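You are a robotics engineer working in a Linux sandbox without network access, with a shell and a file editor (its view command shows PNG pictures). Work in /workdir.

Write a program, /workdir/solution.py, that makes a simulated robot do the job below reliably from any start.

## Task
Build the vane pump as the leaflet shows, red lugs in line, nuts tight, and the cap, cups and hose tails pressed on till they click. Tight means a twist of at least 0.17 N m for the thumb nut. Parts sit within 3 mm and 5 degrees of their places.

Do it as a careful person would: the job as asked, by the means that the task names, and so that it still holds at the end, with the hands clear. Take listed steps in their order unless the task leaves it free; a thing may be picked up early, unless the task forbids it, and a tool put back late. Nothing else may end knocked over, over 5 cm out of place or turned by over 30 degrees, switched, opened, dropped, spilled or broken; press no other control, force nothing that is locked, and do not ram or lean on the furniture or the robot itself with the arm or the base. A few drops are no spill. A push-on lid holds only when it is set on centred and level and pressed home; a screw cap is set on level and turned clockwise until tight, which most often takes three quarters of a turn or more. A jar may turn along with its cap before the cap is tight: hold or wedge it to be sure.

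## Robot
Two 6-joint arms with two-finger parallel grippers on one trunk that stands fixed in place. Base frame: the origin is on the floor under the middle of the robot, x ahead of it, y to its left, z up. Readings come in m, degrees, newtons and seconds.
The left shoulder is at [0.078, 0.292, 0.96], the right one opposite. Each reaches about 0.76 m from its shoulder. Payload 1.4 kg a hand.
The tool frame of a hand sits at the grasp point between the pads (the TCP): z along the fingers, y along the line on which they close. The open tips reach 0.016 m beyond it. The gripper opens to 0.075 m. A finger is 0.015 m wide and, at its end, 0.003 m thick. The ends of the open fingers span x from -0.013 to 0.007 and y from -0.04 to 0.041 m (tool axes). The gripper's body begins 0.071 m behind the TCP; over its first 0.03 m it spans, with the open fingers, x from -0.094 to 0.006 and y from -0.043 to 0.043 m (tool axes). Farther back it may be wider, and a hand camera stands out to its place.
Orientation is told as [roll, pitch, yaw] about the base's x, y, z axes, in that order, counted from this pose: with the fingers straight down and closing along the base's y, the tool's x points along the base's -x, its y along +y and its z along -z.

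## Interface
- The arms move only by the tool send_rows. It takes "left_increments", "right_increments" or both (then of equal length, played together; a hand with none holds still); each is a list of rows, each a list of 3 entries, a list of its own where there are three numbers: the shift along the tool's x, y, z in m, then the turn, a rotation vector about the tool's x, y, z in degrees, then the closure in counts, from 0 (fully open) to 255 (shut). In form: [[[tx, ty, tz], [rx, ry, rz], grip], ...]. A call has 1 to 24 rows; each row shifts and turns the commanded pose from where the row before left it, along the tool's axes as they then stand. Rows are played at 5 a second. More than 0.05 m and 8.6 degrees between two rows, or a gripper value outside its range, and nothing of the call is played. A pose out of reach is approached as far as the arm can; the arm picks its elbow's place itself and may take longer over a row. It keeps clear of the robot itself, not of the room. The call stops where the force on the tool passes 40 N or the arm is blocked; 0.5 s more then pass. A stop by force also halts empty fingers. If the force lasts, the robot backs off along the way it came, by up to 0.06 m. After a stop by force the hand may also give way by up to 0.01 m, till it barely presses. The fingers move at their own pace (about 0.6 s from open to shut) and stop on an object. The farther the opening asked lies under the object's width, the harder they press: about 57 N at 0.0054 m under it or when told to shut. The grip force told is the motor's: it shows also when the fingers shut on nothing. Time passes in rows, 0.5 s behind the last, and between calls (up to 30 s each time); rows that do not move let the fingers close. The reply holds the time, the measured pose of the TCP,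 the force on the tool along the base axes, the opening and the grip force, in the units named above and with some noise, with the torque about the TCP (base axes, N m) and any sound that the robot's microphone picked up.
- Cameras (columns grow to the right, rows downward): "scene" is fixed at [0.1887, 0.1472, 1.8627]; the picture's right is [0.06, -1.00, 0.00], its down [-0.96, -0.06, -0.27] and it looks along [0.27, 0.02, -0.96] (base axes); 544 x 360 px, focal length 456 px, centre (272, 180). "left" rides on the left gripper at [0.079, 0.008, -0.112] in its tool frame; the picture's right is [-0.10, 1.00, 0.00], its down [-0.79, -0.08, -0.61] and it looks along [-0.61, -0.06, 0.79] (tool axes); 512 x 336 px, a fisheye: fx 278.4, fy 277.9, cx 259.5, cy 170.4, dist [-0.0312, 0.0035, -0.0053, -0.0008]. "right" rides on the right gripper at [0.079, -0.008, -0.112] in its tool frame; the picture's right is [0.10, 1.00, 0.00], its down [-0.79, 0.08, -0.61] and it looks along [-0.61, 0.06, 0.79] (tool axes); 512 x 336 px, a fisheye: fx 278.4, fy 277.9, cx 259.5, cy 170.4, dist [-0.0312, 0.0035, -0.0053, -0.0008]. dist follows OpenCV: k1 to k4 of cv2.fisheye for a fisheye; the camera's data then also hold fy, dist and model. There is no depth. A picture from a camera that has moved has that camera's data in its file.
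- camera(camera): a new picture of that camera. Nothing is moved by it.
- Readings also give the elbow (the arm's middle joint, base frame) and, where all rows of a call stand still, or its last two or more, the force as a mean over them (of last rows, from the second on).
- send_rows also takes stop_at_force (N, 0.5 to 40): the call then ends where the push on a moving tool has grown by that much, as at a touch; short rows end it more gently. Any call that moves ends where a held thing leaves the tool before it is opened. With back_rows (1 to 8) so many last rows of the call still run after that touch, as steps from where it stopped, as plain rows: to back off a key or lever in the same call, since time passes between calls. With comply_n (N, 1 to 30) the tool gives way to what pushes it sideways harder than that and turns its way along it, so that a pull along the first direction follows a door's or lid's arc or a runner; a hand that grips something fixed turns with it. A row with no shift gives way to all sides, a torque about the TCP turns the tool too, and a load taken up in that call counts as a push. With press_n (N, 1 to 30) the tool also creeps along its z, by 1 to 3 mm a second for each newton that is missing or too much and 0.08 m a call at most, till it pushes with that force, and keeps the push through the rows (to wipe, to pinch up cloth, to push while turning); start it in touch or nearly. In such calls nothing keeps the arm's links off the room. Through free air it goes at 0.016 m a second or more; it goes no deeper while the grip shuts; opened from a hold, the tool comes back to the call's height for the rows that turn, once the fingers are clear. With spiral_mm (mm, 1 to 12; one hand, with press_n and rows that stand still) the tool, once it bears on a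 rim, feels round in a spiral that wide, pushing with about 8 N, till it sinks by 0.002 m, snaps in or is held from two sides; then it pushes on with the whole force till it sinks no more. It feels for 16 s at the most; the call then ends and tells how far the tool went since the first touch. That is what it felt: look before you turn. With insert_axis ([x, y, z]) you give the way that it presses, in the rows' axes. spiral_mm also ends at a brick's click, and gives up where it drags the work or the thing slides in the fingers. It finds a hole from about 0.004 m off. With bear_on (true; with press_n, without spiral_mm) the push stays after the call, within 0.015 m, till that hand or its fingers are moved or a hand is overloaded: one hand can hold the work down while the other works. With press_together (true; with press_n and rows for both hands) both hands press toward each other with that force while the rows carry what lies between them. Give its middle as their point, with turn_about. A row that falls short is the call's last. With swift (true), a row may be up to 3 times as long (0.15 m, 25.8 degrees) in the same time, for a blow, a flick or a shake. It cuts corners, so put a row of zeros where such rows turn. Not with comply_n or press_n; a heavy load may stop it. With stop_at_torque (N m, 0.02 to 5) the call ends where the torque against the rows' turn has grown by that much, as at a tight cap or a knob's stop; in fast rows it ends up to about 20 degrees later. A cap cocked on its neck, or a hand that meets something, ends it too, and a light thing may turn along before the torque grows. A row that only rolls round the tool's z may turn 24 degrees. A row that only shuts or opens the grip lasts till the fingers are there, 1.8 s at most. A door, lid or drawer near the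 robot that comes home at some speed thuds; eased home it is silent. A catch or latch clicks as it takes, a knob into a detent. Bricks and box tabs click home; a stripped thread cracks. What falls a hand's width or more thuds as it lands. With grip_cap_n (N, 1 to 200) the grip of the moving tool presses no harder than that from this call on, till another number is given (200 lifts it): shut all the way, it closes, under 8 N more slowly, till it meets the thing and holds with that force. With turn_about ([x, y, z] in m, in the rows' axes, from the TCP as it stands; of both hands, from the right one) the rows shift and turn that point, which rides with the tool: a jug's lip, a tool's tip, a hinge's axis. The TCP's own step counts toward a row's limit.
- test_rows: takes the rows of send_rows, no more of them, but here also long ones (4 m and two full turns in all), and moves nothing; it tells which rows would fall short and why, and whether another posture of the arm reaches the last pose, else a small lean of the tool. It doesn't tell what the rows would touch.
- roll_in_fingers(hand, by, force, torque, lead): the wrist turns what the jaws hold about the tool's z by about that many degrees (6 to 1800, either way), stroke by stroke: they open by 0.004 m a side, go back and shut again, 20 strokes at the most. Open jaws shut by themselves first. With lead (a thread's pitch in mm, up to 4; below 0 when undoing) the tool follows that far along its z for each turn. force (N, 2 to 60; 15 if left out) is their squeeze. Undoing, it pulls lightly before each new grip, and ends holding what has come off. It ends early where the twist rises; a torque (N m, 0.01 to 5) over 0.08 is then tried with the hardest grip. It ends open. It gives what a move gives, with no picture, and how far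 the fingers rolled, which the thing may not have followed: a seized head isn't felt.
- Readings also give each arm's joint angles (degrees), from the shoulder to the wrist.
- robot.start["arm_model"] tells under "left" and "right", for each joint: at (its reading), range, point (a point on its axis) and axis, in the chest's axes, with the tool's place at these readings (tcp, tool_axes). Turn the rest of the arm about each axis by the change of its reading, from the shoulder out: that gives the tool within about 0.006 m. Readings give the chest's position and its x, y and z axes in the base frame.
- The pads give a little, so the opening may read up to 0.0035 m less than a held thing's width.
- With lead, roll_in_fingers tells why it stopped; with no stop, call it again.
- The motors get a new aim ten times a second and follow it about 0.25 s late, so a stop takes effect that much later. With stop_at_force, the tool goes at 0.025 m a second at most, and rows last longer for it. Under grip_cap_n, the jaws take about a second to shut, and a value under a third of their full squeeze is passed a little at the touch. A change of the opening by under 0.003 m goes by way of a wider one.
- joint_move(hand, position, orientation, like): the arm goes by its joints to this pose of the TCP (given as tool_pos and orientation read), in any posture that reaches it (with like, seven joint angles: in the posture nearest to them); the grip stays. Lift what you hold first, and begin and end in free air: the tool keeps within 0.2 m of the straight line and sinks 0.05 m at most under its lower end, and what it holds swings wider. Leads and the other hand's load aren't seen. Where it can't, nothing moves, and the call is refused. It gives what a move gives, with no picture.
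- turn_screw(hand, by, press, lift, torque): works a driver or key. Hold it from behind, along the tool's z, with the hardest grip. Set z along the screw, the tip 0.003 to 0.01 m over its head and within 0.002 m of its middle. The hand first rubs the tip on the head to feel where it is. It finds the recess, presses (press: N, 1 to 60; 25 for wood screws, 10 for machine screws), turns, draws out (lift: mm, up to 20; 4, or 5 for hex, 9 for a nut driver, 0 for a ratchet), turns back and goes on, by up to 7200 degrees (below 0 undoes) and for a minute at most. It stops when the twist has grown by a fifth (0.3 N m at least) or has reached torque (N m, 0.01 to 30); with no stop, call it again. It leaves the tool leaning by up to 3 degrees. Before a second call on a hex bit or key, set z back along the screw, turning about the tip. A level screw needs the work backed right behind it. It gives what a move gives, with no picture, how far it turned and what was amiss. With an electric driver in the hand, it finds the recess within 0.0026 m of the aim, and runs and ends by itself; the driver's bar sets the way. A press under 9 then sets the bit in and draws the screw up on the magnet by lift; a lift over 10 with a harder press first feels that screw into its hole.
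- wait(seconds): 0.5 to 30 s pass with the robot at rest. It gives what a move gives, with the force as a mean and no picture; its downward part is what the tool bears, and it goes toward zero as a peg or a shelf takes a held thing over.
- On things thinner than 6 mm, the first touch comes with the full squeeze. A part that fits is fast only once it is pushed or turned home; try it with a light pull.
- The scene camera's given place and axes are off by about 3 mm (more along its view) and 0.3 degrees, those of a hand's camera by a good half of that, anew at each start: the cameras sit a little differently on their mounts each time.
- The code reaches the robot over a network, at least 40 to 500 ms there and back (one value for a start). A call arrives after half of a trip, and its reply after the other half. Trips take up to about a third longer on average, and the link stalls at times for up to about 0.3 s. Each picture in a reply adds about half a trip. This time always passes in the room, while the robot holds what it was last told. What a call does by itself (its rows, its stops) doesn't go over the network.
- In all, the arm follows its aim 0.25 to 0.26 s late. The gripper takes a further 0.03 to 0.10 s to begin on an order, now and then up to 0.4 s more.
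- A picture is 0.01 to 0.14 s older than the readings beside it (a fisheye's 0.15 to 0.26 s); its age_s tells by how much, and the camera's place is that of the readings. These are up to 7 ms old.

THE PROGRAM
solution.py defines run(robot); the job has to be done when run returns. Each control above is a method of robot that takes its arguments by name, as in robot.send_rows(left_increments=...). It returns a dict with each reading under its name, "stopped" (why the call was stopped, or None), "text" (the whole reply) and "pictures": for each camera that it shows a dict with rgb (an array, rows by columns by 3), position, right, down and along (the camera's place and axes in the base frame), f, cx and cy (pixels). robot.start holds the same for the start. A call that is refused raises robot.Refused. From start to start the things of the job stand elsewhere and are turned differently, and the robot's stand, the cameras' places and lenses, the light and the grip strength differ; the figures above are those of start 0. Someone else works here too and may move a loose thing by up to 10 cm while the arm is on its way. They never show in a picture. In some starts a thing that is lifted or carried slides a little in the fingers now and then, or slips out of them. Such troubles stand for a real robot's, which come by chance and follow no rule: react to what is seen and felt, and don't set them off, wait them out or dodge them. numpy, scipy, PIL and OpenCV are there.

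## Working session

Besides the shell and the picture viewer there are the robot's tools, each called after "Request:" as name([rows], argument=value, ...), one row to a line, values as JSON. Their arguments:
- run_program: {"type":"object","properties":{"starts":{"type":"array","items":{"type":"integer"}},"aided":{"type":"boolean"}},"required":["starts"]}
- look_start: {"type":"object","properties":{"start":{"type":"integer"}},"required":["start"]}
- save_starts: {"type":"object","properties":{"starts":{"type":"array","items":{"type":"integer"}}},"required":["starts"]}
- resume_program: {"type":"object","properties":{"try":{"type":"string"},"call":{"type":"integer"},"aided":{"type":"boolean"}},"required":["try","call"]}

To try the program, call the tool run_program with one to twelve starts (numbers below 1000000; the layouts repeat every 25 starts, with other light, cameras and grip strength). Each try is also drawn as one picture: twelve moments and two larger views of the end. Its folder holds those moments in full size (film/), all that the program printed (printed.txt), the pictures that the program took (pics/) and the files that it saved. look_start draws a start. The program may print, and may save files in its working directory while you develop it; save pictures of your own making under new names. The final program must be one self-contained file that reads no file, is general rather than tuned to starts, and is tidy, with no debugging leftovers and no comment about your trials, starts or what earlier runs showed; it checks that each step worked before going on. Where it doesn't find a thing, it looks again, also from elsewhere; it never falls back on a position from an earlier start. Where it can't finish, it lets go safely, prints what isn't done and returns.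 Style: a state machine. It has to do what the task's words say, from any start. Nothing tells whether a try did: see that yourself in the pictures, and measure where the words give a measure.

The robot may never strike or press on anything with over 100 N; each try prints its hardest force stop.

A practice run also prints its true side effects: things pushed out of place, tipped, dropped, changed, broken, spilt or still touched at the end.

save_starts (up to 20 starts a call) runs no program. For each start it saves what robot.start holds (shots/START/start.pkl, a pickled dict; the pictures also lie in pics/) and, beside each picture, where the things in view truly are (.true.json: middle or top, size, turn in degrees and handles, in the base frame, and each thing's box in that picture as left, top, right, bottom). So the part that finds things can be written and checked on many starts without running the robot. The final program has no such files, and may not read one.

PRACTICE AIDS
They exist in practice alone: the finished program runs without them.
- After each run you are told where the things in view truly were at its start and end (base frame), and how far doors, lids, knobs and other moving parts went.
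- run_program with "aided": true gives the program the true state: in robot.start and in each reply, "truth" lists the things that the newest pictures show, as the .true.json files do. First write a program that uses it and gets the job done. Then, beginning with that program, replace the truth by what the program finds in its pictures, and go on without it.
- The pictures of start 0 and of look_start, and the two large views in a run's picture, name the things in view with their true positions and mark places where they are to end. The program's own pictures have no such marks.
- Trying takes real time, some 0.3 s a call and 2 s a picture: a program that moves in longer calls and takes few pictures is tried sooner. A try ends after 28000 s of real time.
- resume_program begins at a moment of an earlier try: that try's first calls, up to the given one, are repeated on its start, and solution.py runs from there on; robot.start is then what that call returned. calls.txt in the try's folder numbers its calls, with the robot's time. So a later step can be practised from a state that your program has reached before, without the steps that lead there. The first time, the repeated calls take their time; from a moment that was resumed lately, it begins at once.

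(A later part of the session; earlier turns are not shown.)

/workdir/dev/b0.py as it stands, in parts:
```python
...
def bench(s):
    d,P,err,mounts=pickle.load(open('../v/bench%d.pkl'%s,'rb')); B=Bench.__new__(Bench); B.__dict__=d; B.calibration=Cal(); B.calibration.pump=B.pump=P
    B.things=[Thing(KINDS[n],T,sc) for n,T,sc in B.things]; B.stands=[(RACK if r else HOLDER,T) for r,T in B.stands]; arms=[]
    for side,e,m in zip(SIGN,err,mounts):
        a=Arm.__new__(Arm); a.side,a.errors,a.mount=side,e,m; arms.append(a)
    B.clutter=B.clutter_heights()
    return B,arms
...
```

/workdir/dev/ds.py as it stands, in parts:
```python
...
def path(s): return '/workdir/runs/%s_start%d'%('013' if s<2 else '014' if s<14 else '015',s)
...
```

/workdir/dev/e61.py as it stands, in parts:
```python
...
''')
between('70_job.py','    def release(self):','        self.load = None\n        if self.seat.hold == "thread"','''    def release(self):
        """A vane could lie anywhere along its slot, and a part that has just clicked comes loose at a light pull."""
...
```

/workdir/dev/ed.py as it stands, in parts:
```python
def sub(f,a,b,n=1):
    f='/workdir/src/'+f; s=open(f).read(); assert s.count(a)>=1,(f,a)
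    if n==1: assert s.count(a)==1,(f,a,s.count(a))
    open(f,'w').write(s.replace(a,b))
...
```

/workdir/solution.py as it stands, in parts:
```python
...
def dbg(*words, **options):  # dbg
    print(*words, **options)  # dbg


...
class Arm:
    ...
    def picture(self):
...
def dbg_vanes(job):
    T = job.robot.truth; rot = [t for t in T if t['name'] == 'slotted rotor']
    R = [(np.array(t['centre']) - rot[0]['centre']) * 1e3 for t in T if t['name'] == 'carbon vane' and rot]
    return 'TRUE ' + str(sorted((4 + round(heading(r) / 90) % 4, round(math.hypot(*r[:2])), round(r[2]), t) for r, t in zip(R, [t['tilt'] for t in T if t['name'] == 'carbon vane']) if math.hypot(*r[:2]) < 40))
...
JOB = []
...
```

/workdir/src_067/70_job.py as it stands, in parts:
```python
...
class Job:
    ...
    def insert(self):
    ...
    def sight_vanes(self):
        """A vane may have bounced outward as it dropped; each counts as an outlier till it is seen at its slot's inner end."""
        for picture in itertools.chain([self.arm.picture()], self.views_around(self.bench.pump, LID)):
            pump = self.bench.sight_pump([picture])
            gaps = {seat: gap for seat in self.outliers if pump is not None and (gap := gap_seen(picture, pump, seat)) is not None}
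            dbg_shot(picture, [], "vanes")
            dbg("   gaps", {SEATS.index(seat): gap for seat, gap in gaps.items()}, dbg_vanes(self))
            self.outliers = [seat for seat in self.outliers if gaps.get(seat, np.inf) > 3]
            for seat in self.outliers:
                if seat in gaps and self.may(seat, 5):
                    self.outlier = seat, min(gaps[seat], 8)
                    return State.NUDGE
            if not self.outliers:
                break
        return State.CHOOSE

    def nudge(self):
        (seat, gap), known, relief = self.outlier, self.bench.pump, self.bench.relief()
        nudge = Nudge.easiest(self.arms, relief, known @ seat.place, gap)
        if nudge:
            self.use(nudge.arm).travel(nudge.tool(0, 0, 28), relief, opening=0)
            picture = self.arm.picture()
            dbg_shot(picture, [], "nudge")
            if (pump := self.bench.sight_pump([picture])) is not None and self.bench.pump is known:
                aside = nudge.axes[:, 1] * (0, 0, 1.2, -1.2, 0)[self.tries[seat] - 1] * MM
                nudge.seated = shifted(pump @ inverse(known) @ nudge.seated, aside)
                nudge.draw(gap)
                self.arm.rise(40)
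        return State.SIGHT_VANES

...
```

```bash
cd /workdir && cat src/60_hand.py
```

```text
# ---------------------------------------------------------------- a part in the fingers

class Load:
    """A part between an arm's fingers; place is its pose in the tool's frame."""

    def __init__(self, pick):
        """The pads have just closed, and have corrected all of the hand's miss that they can."""
        self.arm, self.kind, self.width, self.makeshift = pick.arm, pick.thing.kind, pick.width, pick.makeshift
        miss = inverse(self.arm.pose) @ pick.tool
        left = pose(miss[:3, 3] * [1, 0, 1], from_rotvec(to_rotvec(miss[:3, :3]) * [0, 1, 0]))
        self.place = self.first_place = left @ inverse(pick.tool) @ pick.thing.pose

    @property
    def pose(self):
        return self.arm.pose @ self.place

    @property
    def firm(self):
        return -3.5 < self.arm.width - self.width < 2.8 and self.arm.squeeze > 5

    @property
    def slide(self):
        """How many mm it has moved between the pads."""
        return math.dist(carry(self.place @ inverse(self.first_place), PAD), PAD) / MM

    def tool_for(self, T):
        return T @ inverse(self.place)

    def bear(self):
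        self.arm.weight, self.arm.load_point = self.kind.weight, carry(self.place, self.kind.middle)

    def let_go(self, relief, newtons=0):
        """Opens the fingers as wide as is useful and as there is room for, bearing down so hard to the last."""
        arm, arm.weight = self.arm, 0.0
        arm.ease(newtons)
        openings = opening_for(self.width, np.array([2.5, 4, 5.5, 7]))
        depths = [relief.depths(arm.pose[None], hand_points(arm.side, opening))[1, 0] for opening in openings]
        arm.open_to(max(opening for opening, depth in zip(openings, depths) if depth <= max(depths[0] + 0.5, 0)))

    def measure(self, picture, *behind):
        """Sees how the part lies in the fingers, also if it has slid or swung there; behind is a known shape and its pose."""
        picture = picture.without_edges(*behind) if behind else picture
        expected, pivot, axes = picture.tool @ self.place, carry(picture.tool, PAD), picture.tool[:3, :3]
        yaw, shape = 2 if self.kind.period else 0.5, self.kind.shape
        fit = Fit(picture, shape, expected, spread([0.5, 0.8, yaw], [1, 0.4, 1], axes), pivot)
        guesses = [shifted(picture.tool @ self.first_place, -UP * slide * MM) for slide in range(0, 16, 3)]
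        guesses += [turned_about(expected, from_rotvec(axes[:, 1] * math.radians(angle)), pivot)
                    for angle in (-45, -30, -15, 15, 30, 45) if fit.support < 0.55 and fit.seen > 45]
        slid = max((Fit(picture, shape, guess, spread([0.7, 4, yaw], [1.5, 0.4, 1.5], axes), pivot, reach=6) for guess in guesses),
                   key=lambda each: each.support * min(each.seen, 12))
        dbg("   held", *(f"{f.support:.2f}/{f.seen:.0f} {np.kron(np.eye(2), axes.T) @ twist_between(expected, f.pose, pivot)}" for f in (fit, slid)))
        if slid.support > max(fit.support + 0.12, 0.45):
            fit = slid
        self.place = inverse(picture.tool) @ fit.pose


# ---------------------------------------------------------------- working a part into its seat

class Touch:
    """Moves the hand in touch with a part on the pump.

    Its poses are told from the one that it has with the part seated: mm along three axes of which the last points up,
    then degrees of tilt, yaw and roll about the pivot."""

    def __init__(self, arm, seated, pivot, ahead):
        self.arm, self.seated, self.pivot = arm, seated, pivot
        self.axes = np.stack([ahead, np.cross(UP, ahead), UP], 1)

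    def tool(self, x, y, z, tilt=0.0, yaw=0.0, roll=0.0):
        R = from_rotvec(self.axes @ np.radians([roll, tilt, 0])) @ turn("z", yaw)
        return shifted(turned_about(self.seated, R, self.pivot), self.axes @ [x, y, z] * MM)

    @property
    def now(self):
        twist = twist_between(self.seated, self.arm.pose, self.pivot)
        return np.r_[twist[3:] @ self.axes, (twist[:3] @ self.axes)[[1, 2, 0]]]

    def check(self):
        if self.arm.stopped:
            raise Interrupted(self.arm.stopped)

    def follow(self, poses, down=0.0, ahead=0.0, across=0.0, point=None):
        """Goes through these poses, pushing the part with so many newtons in all of them or in each."""
        forces = np.stack(np.broadcast_arrays(ahead, across, np.negative(down), np.zeros(len(poses)))[:3], 1) @ self.axes.T
        lever = (self.pivot if point is None else point) - self.seated[:3, 3]
        self.arm.reach([self.arm.joints_for(self.tool(*each)) for each in poses], 0, pushes=np.c_[np.cross(lever, forces), forces])
        self.check()

    def feel_from(self, height, lowest=-4):
        """Comes down from this height till the hand bears on something; whether that was over the lowest height."""
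        self.arm.settle(self.tool(0, 0, height), 1.8)
        while (z := self.now[2]) > lowest:
            self.follow([(0, 0, z - step) for step in (2, 4, 6, 7.5, 9, 7)], [0] * 5 + [2])
            if self.now[2] > z - 7:
                break
        return self.now[2] > lowest

    def press(self, forces, rock, twist=0, stir=0.0):
        """Presses ever harder till the part clicks, rocking and twisting by so many degrees; stir is the sideways share."""
        round_about = np.array([(0, 0), (1, 0), (0, 1), (-1, 0), (0, -1), (0, 0)])
        newtons = 4
        for newtons in itertools.takewhile(lambda _: not self.arm.clicked, forces):
            x, y, z = self.now[:3]
            self.follow([(x, y, z, rock * tilt, twist * roll, rock * roll) for tilt, roll in round_about],
                        newtons, *(stir * newtons * round_about.T))
            dbg("   press", newtons, self.now, self.arm.force, self.arm.clicked)
        x, y, z = self.now[:3]
        easing = np.arange(newtons - 2, 1, -2)
        self.follow([(x, y, z + 0.5)] * len(easing), easing)


class Insertion(Touch):
    """Guides a held part into its seat by feel; the first of its axes points to the part's low side."""

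    TOUCH = 3.0

    def __init__(self, load, seat, goal, pivot, low):
        super().__init__(load.arm, load.tool_for(goal), pivot, low)
        self.load, self.seat, self.goal = load, seat, goal
        self.sense, self.early = 1 if seat.peg else -1, 0.0

    @classmethod
    def easiest(cls, load, seat, pump, goal, relief, rank=0):
        """The way in that leaves the hand most room; the low side had best face the arm."""
        arm, ways = load.arm, []
        facing = 180 - SIGN[arm.side] * arm.joints_for(load.tool_for(goal))[0]
        lows = [heading(pump[:, 0]) + low for low in seat.lows] if seat.lows else facing + np.arange(0, 360, 45)
        for low, pivot in zip(lows, itertools.cycle(seat.pivots)):
            way = cls(load, seat, goal, carry(pump, [*np.multiply(pivot, MM), seat.place[2, 3]]), flat(low))
            tools = np.array([way.tool(x, 0, seat.mouths[0], seat.tilt) for x in (-4, 4)])
            cost = tool_costs(arm, relief, tools, round(arm.width), rise=12)[0].max()
            ways.append((min(cost, 99) + abs(wrap(low - facing)) / 120, way))
        ways.sort(key=lambda entry: entry[0])
        dbg("   way", [f"{c:.1f}@{wrap(heading(w.axes[:, 0]) - facing):.0f}" for c, w in ways[:3]], arm.joints.round())
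        return ways[rank % 2 * (ways[1][0] < ways[0][0] + 4)][1]

    @property
    def height(self):
        """Of the part over its seat, in mm, going by where it was felt to meet the mouth."""
        return self.now[2] - self.early

    def check(self):
        super().check()
        if not self.load.firm:
            raise Interrupted("the part has left the fingers")

    def land(self, x, y, z, free):
        """Sets the tilted part down at this place; in free air, the hand first corrects its miss."""
        tilt, start = self.seat.tilt, self.now
        if free and start[2] > z + 14 and math.hypot(*start[:2]) > 4:
            self.arm.settle(self.tool(0, 0, start[2]), 3.5, 2)
        rows = [(*start[:2], height) for height in np.arange(start[2] + 7, z + 11, 7)]
        rows += [(x, y, height) for height in np.arange(z + 20, start[2] - 2, 8)[::-1]]
        rows += [(x, y, z + 12, tilt / 2), (x, y, z + 10, tilt), (x, y, z + 7, tilt), (x, y, z + 5, tilt)]
        if free:
            self.arm.reach([self.arm.joints_for(self.tool(*row)) for row in rows], 2)
            dbg("     hover", self.now[:3] - rows[-1][:3])
            if np.linalg.norm((self.now[:3] - rows[-1][:3]) * [1, 1, 0.6]) > 1.6:
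                self.arm.settle(self.tool(*rows[-1]), 1.8, 2)
            rows = []
        rows += [(x, y, z + height, tilt) for height in (3, 1.5, 0, -1.2, -2.2, -1)]
        self.follow(rows, [0] * (len(rows) - 1) + [0.8 * self.TOUCH])

    def enter(self, mouth, aside):
        """Lands the tilted part short of the mouth, drags it till its low edge catches, and stands it up."""
        tilt, (dx, y), drag = self.seat.tilt, aside, self.sense * self.seat.drag * self.TOUCH
        near, far = self.sense * (dx - self.seat.short), self.sense * (dx + min(self.seat.short, 3))
        dip = 4 * math.sin(math.radians(tilt))
        self.land(near, y, mouth + self.early + dip, mouth == self.seat.mouths[0])
        landed = self.now
        self.early = max(landed[2] - dip - mouth, -2.0)
        level = mouth + self.early + dip
        self.follow([(x, y, level, tilt) for x in np.linspace(near, far, 6)[1:]], self.TOUCH, drag * np.array([0.5, 0.8, 1, 1, 1]))
        if self.now[2] > level - 1.5 and self.sense * self.now[0] < dx + 1:
            dbg("     lags", self.now[:3] - [0, 0, mouth])
            self.follow([(far, y, level, tilt)] * 4, self.TOUCH, drag * np.array([1.2, 1.4, 1.6, 1.6]))
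        caught = self.now
        if math.hypot(caught[0] - far, caught[1] - y) < 8:
            x, y, z = (far + caught[0]) / 2, (y + caught[1]) / 2, min(level - dip, caught[2])
            self.follow([(x * share, y, z, tilt * share) for share in (0.66, 0.33, 0)] + [(0, y, z - 1), (0, y, z - 2)],
                        self.TOUCH, drag * np.array([0.8, 0.6, 0.4, 0, 0]))
        dbg("   try", aside, landed[:3] - [0, 0, mouth], caught[:3] - [0, 0, mouth], self.now - [0, 0, mouth, 0, 0, 0])
        return math.hypot(*self.now[:2]) < 7 and self.height < mouth - 2.5

    def sink(self, height, slack, tries=4):
        """Lowers the part to this height, rocking and turning it ever more where it sticks."""
        stuck, yaw, phases = 0, 0.0, np.arange(1, 9) * math.pi / 4
        while self.height > height + (slack if stuck else 1.5) and not self.arm.clicked:
            if stuck == tries:
                return False
            x, y, z = self.now[:3]
            rock, twist = 1 + 0.7 * stuck, self.seat.twist * (min(1 + 0.5 * stuck, 2) if stuck else 0.3)
            depths = np.maximum(z - np.arange(1, 9) * (0.5 if stuck else 1.5), height + self.early - 1)
            rows = [(x, y, depth, rock * math.cos(a) * (a < 6), yaw + twist * math.sin(a), rock * math.sin(a))
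                    for depth, a in zip(depths, phases)]
            side = 1.5 * max(stuck - 1, 0) * (phases < 6)
            self.follow(rows, np.minimum(np.arange(1, 9), 4) + 1.5 * stuck, side * np.cos(2 * phases), side * np.sin(2 * phases), self.goal[:3, 3])
            dbg("   sink", self.now, "h %.1f" % self.height, self.arm.force)
            stuck, yaw = (stuck + 1, yaw) if self.now[2] > z - 1.5 else (0, self.now[4])
        return True

    def start_thread(self):
        """Turns a nut that sits on the tip of its stud; whether it then stays there under a light pull."""
        x, y, z = self.now[:3]
        if math.hypot(x, y) > 7 or self.height < self.seat.mouths[0] - 7:
            return False
        self.follow([(x, y, z, 0, -yaw) for yaw in range(6, 61, 6)], 3)
        x, y, z, _, yaw, _ = self.now
        self.follow([(x, y, z + 2, 0, yaw)] * 3, [-2, -5, -5])
        dbg("   started", np.array([x, y, z - self.seat.mouths[0]]), "pull", self.now[:3] - [x, y, z], self.arm.force)
        return self.seat.mouths[0] - 7.5 < z - self.early and self.now[2] < z + 5.5

    def work_in(self, lift):
        """Whether the part could be brought as far down as the fingers can follow, which is lift mm over its seat."""
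        seat = self.seat
        lift += 4 * (seat.peg and lift > 10)
        for mouth, below in zip(seat.mouths, [mouth + 6 for mouth in seat.mouths[1:]] + [lift]):
            for aside in ((0, 0), (-2, 0), (0, 2.5), (0, -2.5)):
                inside = self.arm.clicked or self.enter(mouth, aside)
                if seat.hold == "thread":
                    inside = self.start_thread()
                elif not inside and len(seat.pivots) > 1:
                    inside = self.sink(mouth - 8, 0, 2)
                if inside or math.hypot(*self.now[:2]) > 8:
                    break
            if not inside:
                return False
            if seat.hold != "thread" and not self.sink(below, min(6.0 if lift > 5 or seat.hold else 3.0, (mouth - below) / 2)):
                return False
        return True

    def slide(self, way):
        """Slides the part this level way as far as its seat allows, and then down till the fingers are in the way."""
        start, along = self.now, way @ self.axes
        steps = [(1.5, 0), (3, 0), (4.5, 0), (6, 0), (7, 0), (7, 0), (7, 1.5), (7, 3), (6, 4.5), (5, 5), (4, 5)]
        self.follow([start + np.r_[along[:2] * far, -deep, 0, 0, 0] for far, deep in steps], [deep / 3 for _, deep in steps],
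                    *(1.5 * along[:2]))
        dbg("   slid %.1f" % ((self.now - start)[:3] @ along), self.now, self.arm.force)

    def withdraw(self):
        x, y, z, _, yaw, _ = self.now
        self.follow([(x, y, height, 0, yaw) for height in np.arange(z, self.seat.hover + self.early, 4)] or [self.now])


def fingertip_hold(arms, relief, kind, T):
    """The arm and the tool's pose that best bear with the fingertips on a part at pose T."""
    top = carry(T, UP * kind.shoulder * MM)
    slants = list(itertools.product(range(-180, 180, 15), (12, 20, 30, 40)))
    tools = np.array([pose(top, hand_axes(yaw, lean)) @ at(-PAD_SIDE, 0, -PAD_END) for yaw, lean in slants])
    costs = np.array([tool_costs(arm, relief, shifted(tools, 3 * MM * UP), kind.spread_to_push)[0] for arm in arms])
    k, best = np.unravel_index(costs.argmin(), costs.shape)
    dbg("   fingertips", arms[k].side, slants[best], "%.1f" % costs.min())
    if np.isinf(costs.min()):
        raise Interrupted("there is no room for the hand over the seat")
    return arms[k], tools[best]


class Tow(Touch):
    """Draws a part that no hand can grip toward an arm, with the closed fingertips hooked over an upper edge."""

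    LENGTH = 60

    def __init__(self, thing, *touch):
        super().__init__(*touch)
        self.thing = thing

    @classmethod
    def easiest(cls, arms, bench, things, narrow):
        """The best tow of one of these parts, or None; narrow allows a way that leads close by something.

        Rolled on its side, the hand can lean more and reach farther."""
        relief, options = bench.relief(), []
        slants = np.array(list(itertools.product((0, -15, 15), range(20, 76, 5), (0, -90, 90))))
        for thing, arm in itertools.product(things, arms):
            others, points = bench.relief(thing), carry(thing.pose, thing.kind.points)
            crest, facing = points[points[:, 2] > points[:, 2].max() - 0.5 * MM], heading(thing.middle - arm_axis(arm.side))
            for rank, beyond in enumerate({RING: [-76], PLATE: [-25]}.get(thing.kind, [5, -5])):
                top = crest.mean(0) + flat(facing) * (((crest - crest.mean(0)) @ flat(facing)).max() + beyond * MM)
                tools = np.array([pose(top, hand_axes(facing + aside, lean) @ turn("z", roll))
                                  @ at(*flat(-roll)[:2] * [-PAD_SIDE, -3], -PAD_END) for aside, lean, roll in slants])
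                costs = tool_costs(arm, relief, shifted(tools, 3 * MM * UP), 0, rise=20, roll=90)[0] + slants[:, 1] / 15
                for aside in (0, -20, 20, -40, 40):
                    way = np.outer(np.linspace(0, cls.LENGTH, 7), -flat(facing + aside) * MM)
                    totals = costs + np.max([tool_costs(arm, others, shifted(tools, step - 4 * MM * UP), 0, rise=20, roll=90)[0]
                                             for step in way[2::2]], 0)
                    crowded = others.depths(shifted([thing.pose] * len(way), way + 3 * MM * UP), thing.kind.points).max(1) > 0
                    if not crowded[0 if narrow else -1] and np.isfinite(totals.min()):
                        tow = cls(thing, arm, tools[totals.argmin()], top, -flat(facing + aside))
                        options.append((totals.min() + crowded.sum() + abs(aside) / 30 + 3 * rank, tow))
        dbg("   tows", *("%.1f" % each[0] for each in options))
        return min(options, key=lambda option: option[0], default=(0, None))[1]

    def pull(self, middle):
        """middle is where the part has been seen last."""
        step = (middle - self.thing.middle) * [1, 1, 0]
        self.seated, self.pivot = shifted(self.seated, step), self.pivot + step
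        if self.feel_from(8, -10):
            (x, y, z), down = self.now[:3], 2.5 + self.thing.kind.weight
            dbg("   landed", self.now, self.arm.joints.round())
            self.follow([(x + way, y, z) for way in np.linspace(0, self.LENGTH, 22)], down, 0.7 * down)
            dbg("   pulled", self.now, self.arm.force)
            self.arm.ease()


class Nudge(Touch):
    """Draws a vane inward with a corner of the closed fingertips, which reaches down to it in its slot.

    The corner bears on the vane's outer end, for anywhere else it would only tip it."""

    TIPS = box_points((-PAD_SIDE, PAD_SIDE), (-2.5, 2.5), (PAD_END - 3, PAD_END), 0.3)

    @classmethod
    def easiest(cls, arms, relief, vane, gap):
        """The best nudge of a vane that lies gap mm outside this pose, or None."""
        end, inward, tools, blunt = carry(vane, np.array([gap + 6.5, 0, 29]) * MM), -vane[:3, 0], [], []
        for yaw, lean, roll in itertools.product(range(-180, 180, 15), range(25, 56, 10), range(-90, 91, 15)):
            R = hand_axes(yaw, lean) @ turn("z", roll)
            x, y, z = vane[:3, :3].T @ R @ cls.TIPS.T
            sunk, lowest = z < z.min() + 1.2, z.argmin()
            tools.append(pose(end - vane[:3, :3] @ [x[lowest], (y[sunk].min() + y[sunk].max()) / 2, z[lowest]] * MM, R))
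            blunt.append(np.ptp(y[sunk]) + x[sunk].max() - x[lowest])
        tools, blunt = np.array(tools)[np.less(blunt, 6)], np.array(blunt)[np.less(blunt, 6)]
        costs = np.array([np.max([tool_costs(arm, relief, shifted(tools, (5 * UP + far * inward) * MM), 0, rise=25, roll=60)[0]
                                  for far in (2, gap)], 0) + 3 * blunt for arm in arms])
        k, best = np.unravel_index(costs.argmin(), costs.shape)
        dbg("   nudge", arms[k].side, "%.1f blunt %.1f" % (costs.min(), blunt[best]), arms[k].joints_for(tools[best]).round(), tools[best][:3, 2], tools[best][:3, 1])
        return cls(arms[k], tools[best], end, inward) if np.isfinite(costs.min()) else None

    def draw(self, far):
        """The corner weaves a little from side to side, so as to stay in the slot."""
        if self.feel_from(7, -7):
            ways, sides, z = np.linspace(0, far + 3, 12), np.tile([0, 0.7, 0, -0.7], 3), self.now[2]
            dbg("   landed", self.now, self.arm.force)
            self.follow([(way, side, z - 1) for way, side in zip(ways, sides)], 3.5, 1.5 * (ways > 0), sides)
            dbg("   drawn", self.now, self.arm.force)
            dbg(self.arm.picture() and "   touching", dbg_vanes(JOB[0]))
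            self.arm.ease()


class Spanner:
    """Runs a nut down its stud and tightens it, in strokes of the whole hand about the stud."""

    SEATED, TIGHT = 0.15, 0.3

    def __init__(self, arm, relief, foot, height):
        """foot is where the nut's foot will lie once it is tight, and height how many mm it has yet to go."""
        self.arm, self.foot, self.turned = arm, foot, (6 - height) * 360
        yaws, options = np.arange(-150, 151, 5), []
        for lean in range(0, 56, 5):
            self.lean = lean
            costs = tool_costs(arm, relief, np.array([self.tool(yaw, 2) for yaw in yaws]), 30, rise=8)[0]
            options += [(costs[first:first + count].max() / 3.5 + 30 / count, lean, yaws[first], yaws[first + count - 1])
                        for count in range(7, 30, 2) for first in range(len(yaws) - count)]
        self.cost, self.lean, self.last, self.first = min(options)

    @property
    def height(self):
        return max(6.0 - self.turned / 360, 0.0)

    @property
    def middle(self):
        return (self.first + self.last) / 2

    @property
    def yaw(self):
        return heading(np.cross(self.arm.pose[:3, 1], UP))

    def tool(self, yaw, height):
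        return pose(self.foot + UP * (19 + height) * MM, hand_axes(yaw, self.lean)) @ pose(-PAD)

    def arc(self, start, end, pace):
        """Joint angles for a swing from one yaw to another, by so many degrees a row."""
        yaws = np.linspace(start, end, math.ceil(abs(end - start) / pace) + 1)
        return [self.arm.joints_for(self.tool(yaw, self.height)) for yaw in yaws]

    def stroke(self, start, end, squeeze, pace, **options):
        """Grips the nut at one yaw and turns it toward another; tells the torque that it met."""
        arm, tool = self.arm, self.tool(start, self.height)
        arm.reach(self.arc(self.yaw, start, 8), 2, grip_for(30), grip_first=True)
        opened = arm.miss(tool)  # dbg
        if np.linalg.norm(arm.miss(tool) * [1, 1, 0.6]) > 2.5:
            arm.anchor()
            arm.settle(tool, 3.0, 2)
        if math.hypot(*arm.miss(tool)[:2]) > 6 or abs(self.yaw - start) > 6:
            dbg("   caught", arm.miss(tool), self.yaw - start)
            self.first -= 20
            if self.first < self.last + 20:
                raise Interrupted("the open fingers catch on something beside the nut")
            return 0.0
        arm.reach(self.arc(start, end, pace)[1:], 1, 255, np.zeros(6), grip_first=True, grip_cap_n=squeeze, **options)
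        torque = (arm.torque + np.cross(arm.pose[:3, 3] - self.foot, arm.force))[2]
        *drawn, risen = arm.miss(self.tool(self.yaw, self.height))
        dbg("   stroke %.0f..%.0f" % (start, end), opened, arm.miss(self.tool(self.yaw, self.height)), "lag %.1f tq %.2f" % (self.yaw - end, torque), arm.force, "w %.1f %.0f" % (arm.width, arm.squeeze), "turned %.0f" % self.turned)
        if abs(arm.width - 21.3) > 2.5 and not arm.stopped:
            raise Interrupted("the nut is not between the fingers")
        if abs(risen) < 3:
            self.foot = self.foot + unit(np.r_[drawn, 0]) * np.clip(math.hypot(*drawn) - 3, 0, 4) / 2 * MM
        elif abs(risen) > 6 and self.first > self.last + 45:
            self.last += 15
        self.turned += start - self.yaw
        return self.SEATED if arm.stopped else torque

    def tighten(self):
        """The torque with which the nut ends tight, or zero if it does not; the fingers end open."""
        torques = []
        if abs(self.arm.width - 33) > 8:
            self.arm.open_to(30)
        yaw = np.clip(self.yaw, self.last, self.first)
        if self.arm.miss(self.tool(yaw, self.height))[2] > 20:
            self.arm.settle(self.tool(yaw, self.height + 20), 3.0)
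        self.arm.move(self.tool(yaw, self.height), 15, rest=0)
        while self.turned < 3200 and len(torques) < 12 and not self.is_tight(torques):
            if torques and torques[-1] >= self.SEATED:
                torques.append(self.stroke(self.middle + 8, self.middle - 8, 48, 4))
            else:
                options = {"stop_at_torque": self.SEATED} if self.turned > 1500 else {}
                if self.stroke(self.first, self.last, 32, 8, **options) >= self.SEATED and self.turned > 1200:
                    torques.append(self.SEATED)
        self.arm.ease()
        self.arm.open_to(32)
        return max(torques) if self.is_tight(torques) else 0.0

    def is_tight(self, torques):
        return max(torques, default=0) > self.TIGHT or sum(torque > 0.8 * self.TIGHT for torque in torques) > 2
```

```bash
cd /workdir && python - <<'E'
import sys
sys.path.insert(0,'dev')
from ed import *
sub('60_hand.py','''            dbg(self.arm.picture() and "   touching", dbg_vanes(JOB[0]))\n''','')
sub('70_job.py','''                    self.outlier = seat, min(gaps[seat], 8)\n''','''                    print(f"A vane is being drawn in: its slot shows a gap of {gaps[seat]:.0f} mm")\n                    self.to_nudge = seat, min(gaps[seat], 8)\n''')
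sub('70_job.py','''(seat, gap), known, relief = self.outlier, self.bench.pump''','''(seat, gap), known, relief = self.to_nudge, self.bench.pump''')
E
python dev/build.py final && python dev/lint.py && cp solution.py final_069.py && rm -rf src_069 && cp -r src src_069 && grep -n "outlier\|to_nudge" solution.py && head -24 solution.py; cat dev/fv.py; df -h /workdir | tail -1; free -m
```

```text
2671 lines
long lines Counter({120: 39, 130: 16, 140: 1})
comment 500 # What makes the tool lie off its reading: the joints' offsets (0-5) and sag (6-8) in degrees, the shift (9-11, mm)
comment 501 # and tilt (12-13) of the arm's foot, and the errors in mm of the hand's length (14) and of the links (15-18).
comment 566 # The finger's corners as the hand camera sees them, in mm: x, distance from the inner face, z.
comment 569 # The pads end square, this many mm beyond the TCP and to either side of it.
comment 911 # Each paint spans two hues (bluer, greener and brighter than the wood), give or take some blueness.
comment 931 # The middle of the pads, where a part is gripped.
2274 print(f"{state.name} was interrupted: {trouble}")
2280 print(f"Fitted {count} of {len(SEATS)} parts")
2282 print("Nuts tightened with " + ", ".join(f"{torque:.2f}" for torque in self.nut_torques) + " N m")
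2285 print(label + ", ".join(seat.kind.name for seat in seats))
2620 print(f"A vane is being drawn in: its slot shows a gap of {gaps[seat]:.0f} mm")
2259:        self.outliers, self.nut_torques = [], []
2283:        for label, seats in (("Not done: ", SEATS[count:]), ("Not seen in its place: ", self.outliers)):
2376:        if self.seat.kind is PLATE and self.outliers and self.may("sight vanes", 2):
2589:            self.outliers += [seat] * (seat.kind is VANE)
2613:        """A vane may have bounced outward as it dropped; each counts as an outlier till it is seen at its slot's inner end."""
2616:            gaps = {seat: gap for seat in self.outliers if pump is not None and (gap := gap_seen(picture, pump, seat)) is not None}
2617:            self.outliers = [seat for seat in self.outliers if gaps.get(seat, np.inf) > 3]
2618:            for seat in self.outliers:
2621:                    self.to_nudge = seat, min(gaps[seat], 8)
2623:            if not self.outliers:
2628:        (seat, gap), known, relief = self.to_nudge, self.bench.pump, self.bench.relief()
"""Builds the vane pump of the leaflet with two arms, guided by the hand cameras."""
import collections
import copy
import enum
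import functools
import itertools
import math
import re

import cv2
import numpy as np
from scipy.spatial.transform import Rotation

MM = 0.001
TABLE = 0.74
UP = np.array([0.0, 0.0, 1.0])


# ---------------------------------------------------------------- poses

def turn(axis, degrees):
    """Rotation matrix about a named axis."""
    c, s = math.cos(math.radians(degrees)), math.sin(math.radians(degrees))
    i, j = {"x": (1, 2), "y": (2, 0), "z": (0, 1)}[axis]
"""python fv.py RUN : dowel and vane stages from the pictures of a final-build run"""
import load; from sol import *
import glob, json, sys, re
PUMP={0:(.55,.095),1:(.55,.045),2:(.5,.095),3:(.45,-.055),4:(.55,-.055),5:(.45,-.055),7:(.5,-.005),8:(.45,-.005),16:(.55,-.055),19:(.5,.095),21:(.45,.045),23:(.5,-.005),
      10:(.45,.095),11:(.45,.095),12:(.5,.095),13:(.45,.095),14:(.5,-.005),15:(.45,-.055),17:(.5,-.005),18:(.45,-.055),20:(.5,-.005),22:(.55,.095),24:(.45,.095)}
def shape_at(k):
    s=base_shape()
    for seat in SEATS[:k]: s.add(seat.kind.shape,seat.place)
    return s
STAGE={3:shape_at(3),8:shape_at(8)}
rows=[]
for d in sorted(glob.glob(f'/workdir/runs/{sys.argv[1]}_*')):
    st=int(d.split('start')[-1]); P=pose([*PUMP[st%25],TABLE]); c=carry(P,[-.0035,0,.081]); L=[]
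    for f in sorted(glob.glob(d+'/pics/*t.json'),key=lambda f:int(re.search(r'(\d+)_\w+\.json',f)[1])):
        n=int(re.search(r'(\d+)_\w+\.json',f)[1]); j=json.load(open(f))
        if n<40 or n>420 or math.dist(j['position'],c)>.23: continue
        j['rgb']=cv2.imread(f[:-4]+'png')[...,::-1]; p=Picture(j)
        if not p.shows(p.project(c)): continue
        L.append((n,p))
    out=[]
    for k,part in ((3,ROTOR),(8,RING)):
        good=[]
        for n,p in L:
            if k==3 and n>200: break
            ring=carry(P,np.array([flat(a)*.019+[-.0035,0,.081] for a in range(0,360,20)]))
            if np.median(read(p.rgb,p.project(ring)[None]).max(-1))>115: continue
            fit=locate(p,STAGE[k],P,spread([3]*3,[8]*3))
            ring=carry(fit.pose,np.array([flat(a)*.021+[-.0035,0,.081] for a in range(0,360,20)])); rim=carry(fit.pose,np.array([flat(a)*.04+[0,0,.081] for a in range(10,360,20)]))
            dark=np.percentile(read(p.rgb,p.project(ring)[None]).max(-1),80)<0.7*np.median(read(p.rgb,p.project(rim)[None]).max(-1))
            if fit.support>.55 and dark: good.append((n,p,fit))
            if k==3 and good: break
        if not good: out.append(np.zeros((260,260,3),np.uint8)); continue
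        n,p,fit=good[-1]; m=carry(fit.pose,[0,0,.081 if k==8 else .065]); u=p.project(m); r=int((50 if k==8 else 62)*.278/math.dist(m,p.eye[:3,3]))
        im=cv2.resize(cv2.getRectSubPix(p.rgb,(2*r,2*r),(float(u[0]),float(u[1]))),(260,260),interpolation=cv2.INTER_CUBIC); im=np.uint8(255*(im/255.)**.6)
        cv2.putText(im,f'{st} call {n}',(4,16),0,.5,(255,255,0),1); out.append(im)
    rows+=out
rows+=[rows[0]*0]*(-len(rows)%6)
cv2.imwrite('/workdir/v/a.png',np.vstack([np.hstack(rows[i:i+6]) for i in range(0,len(rows),6)])[...,::-1])
/dev/vda        252G  9.0G   73G  12% /
               total        used        free      shared  buff/cache   available
Mem:            3984         383        3607          13         235        3601
Swap:              0           0           0
```

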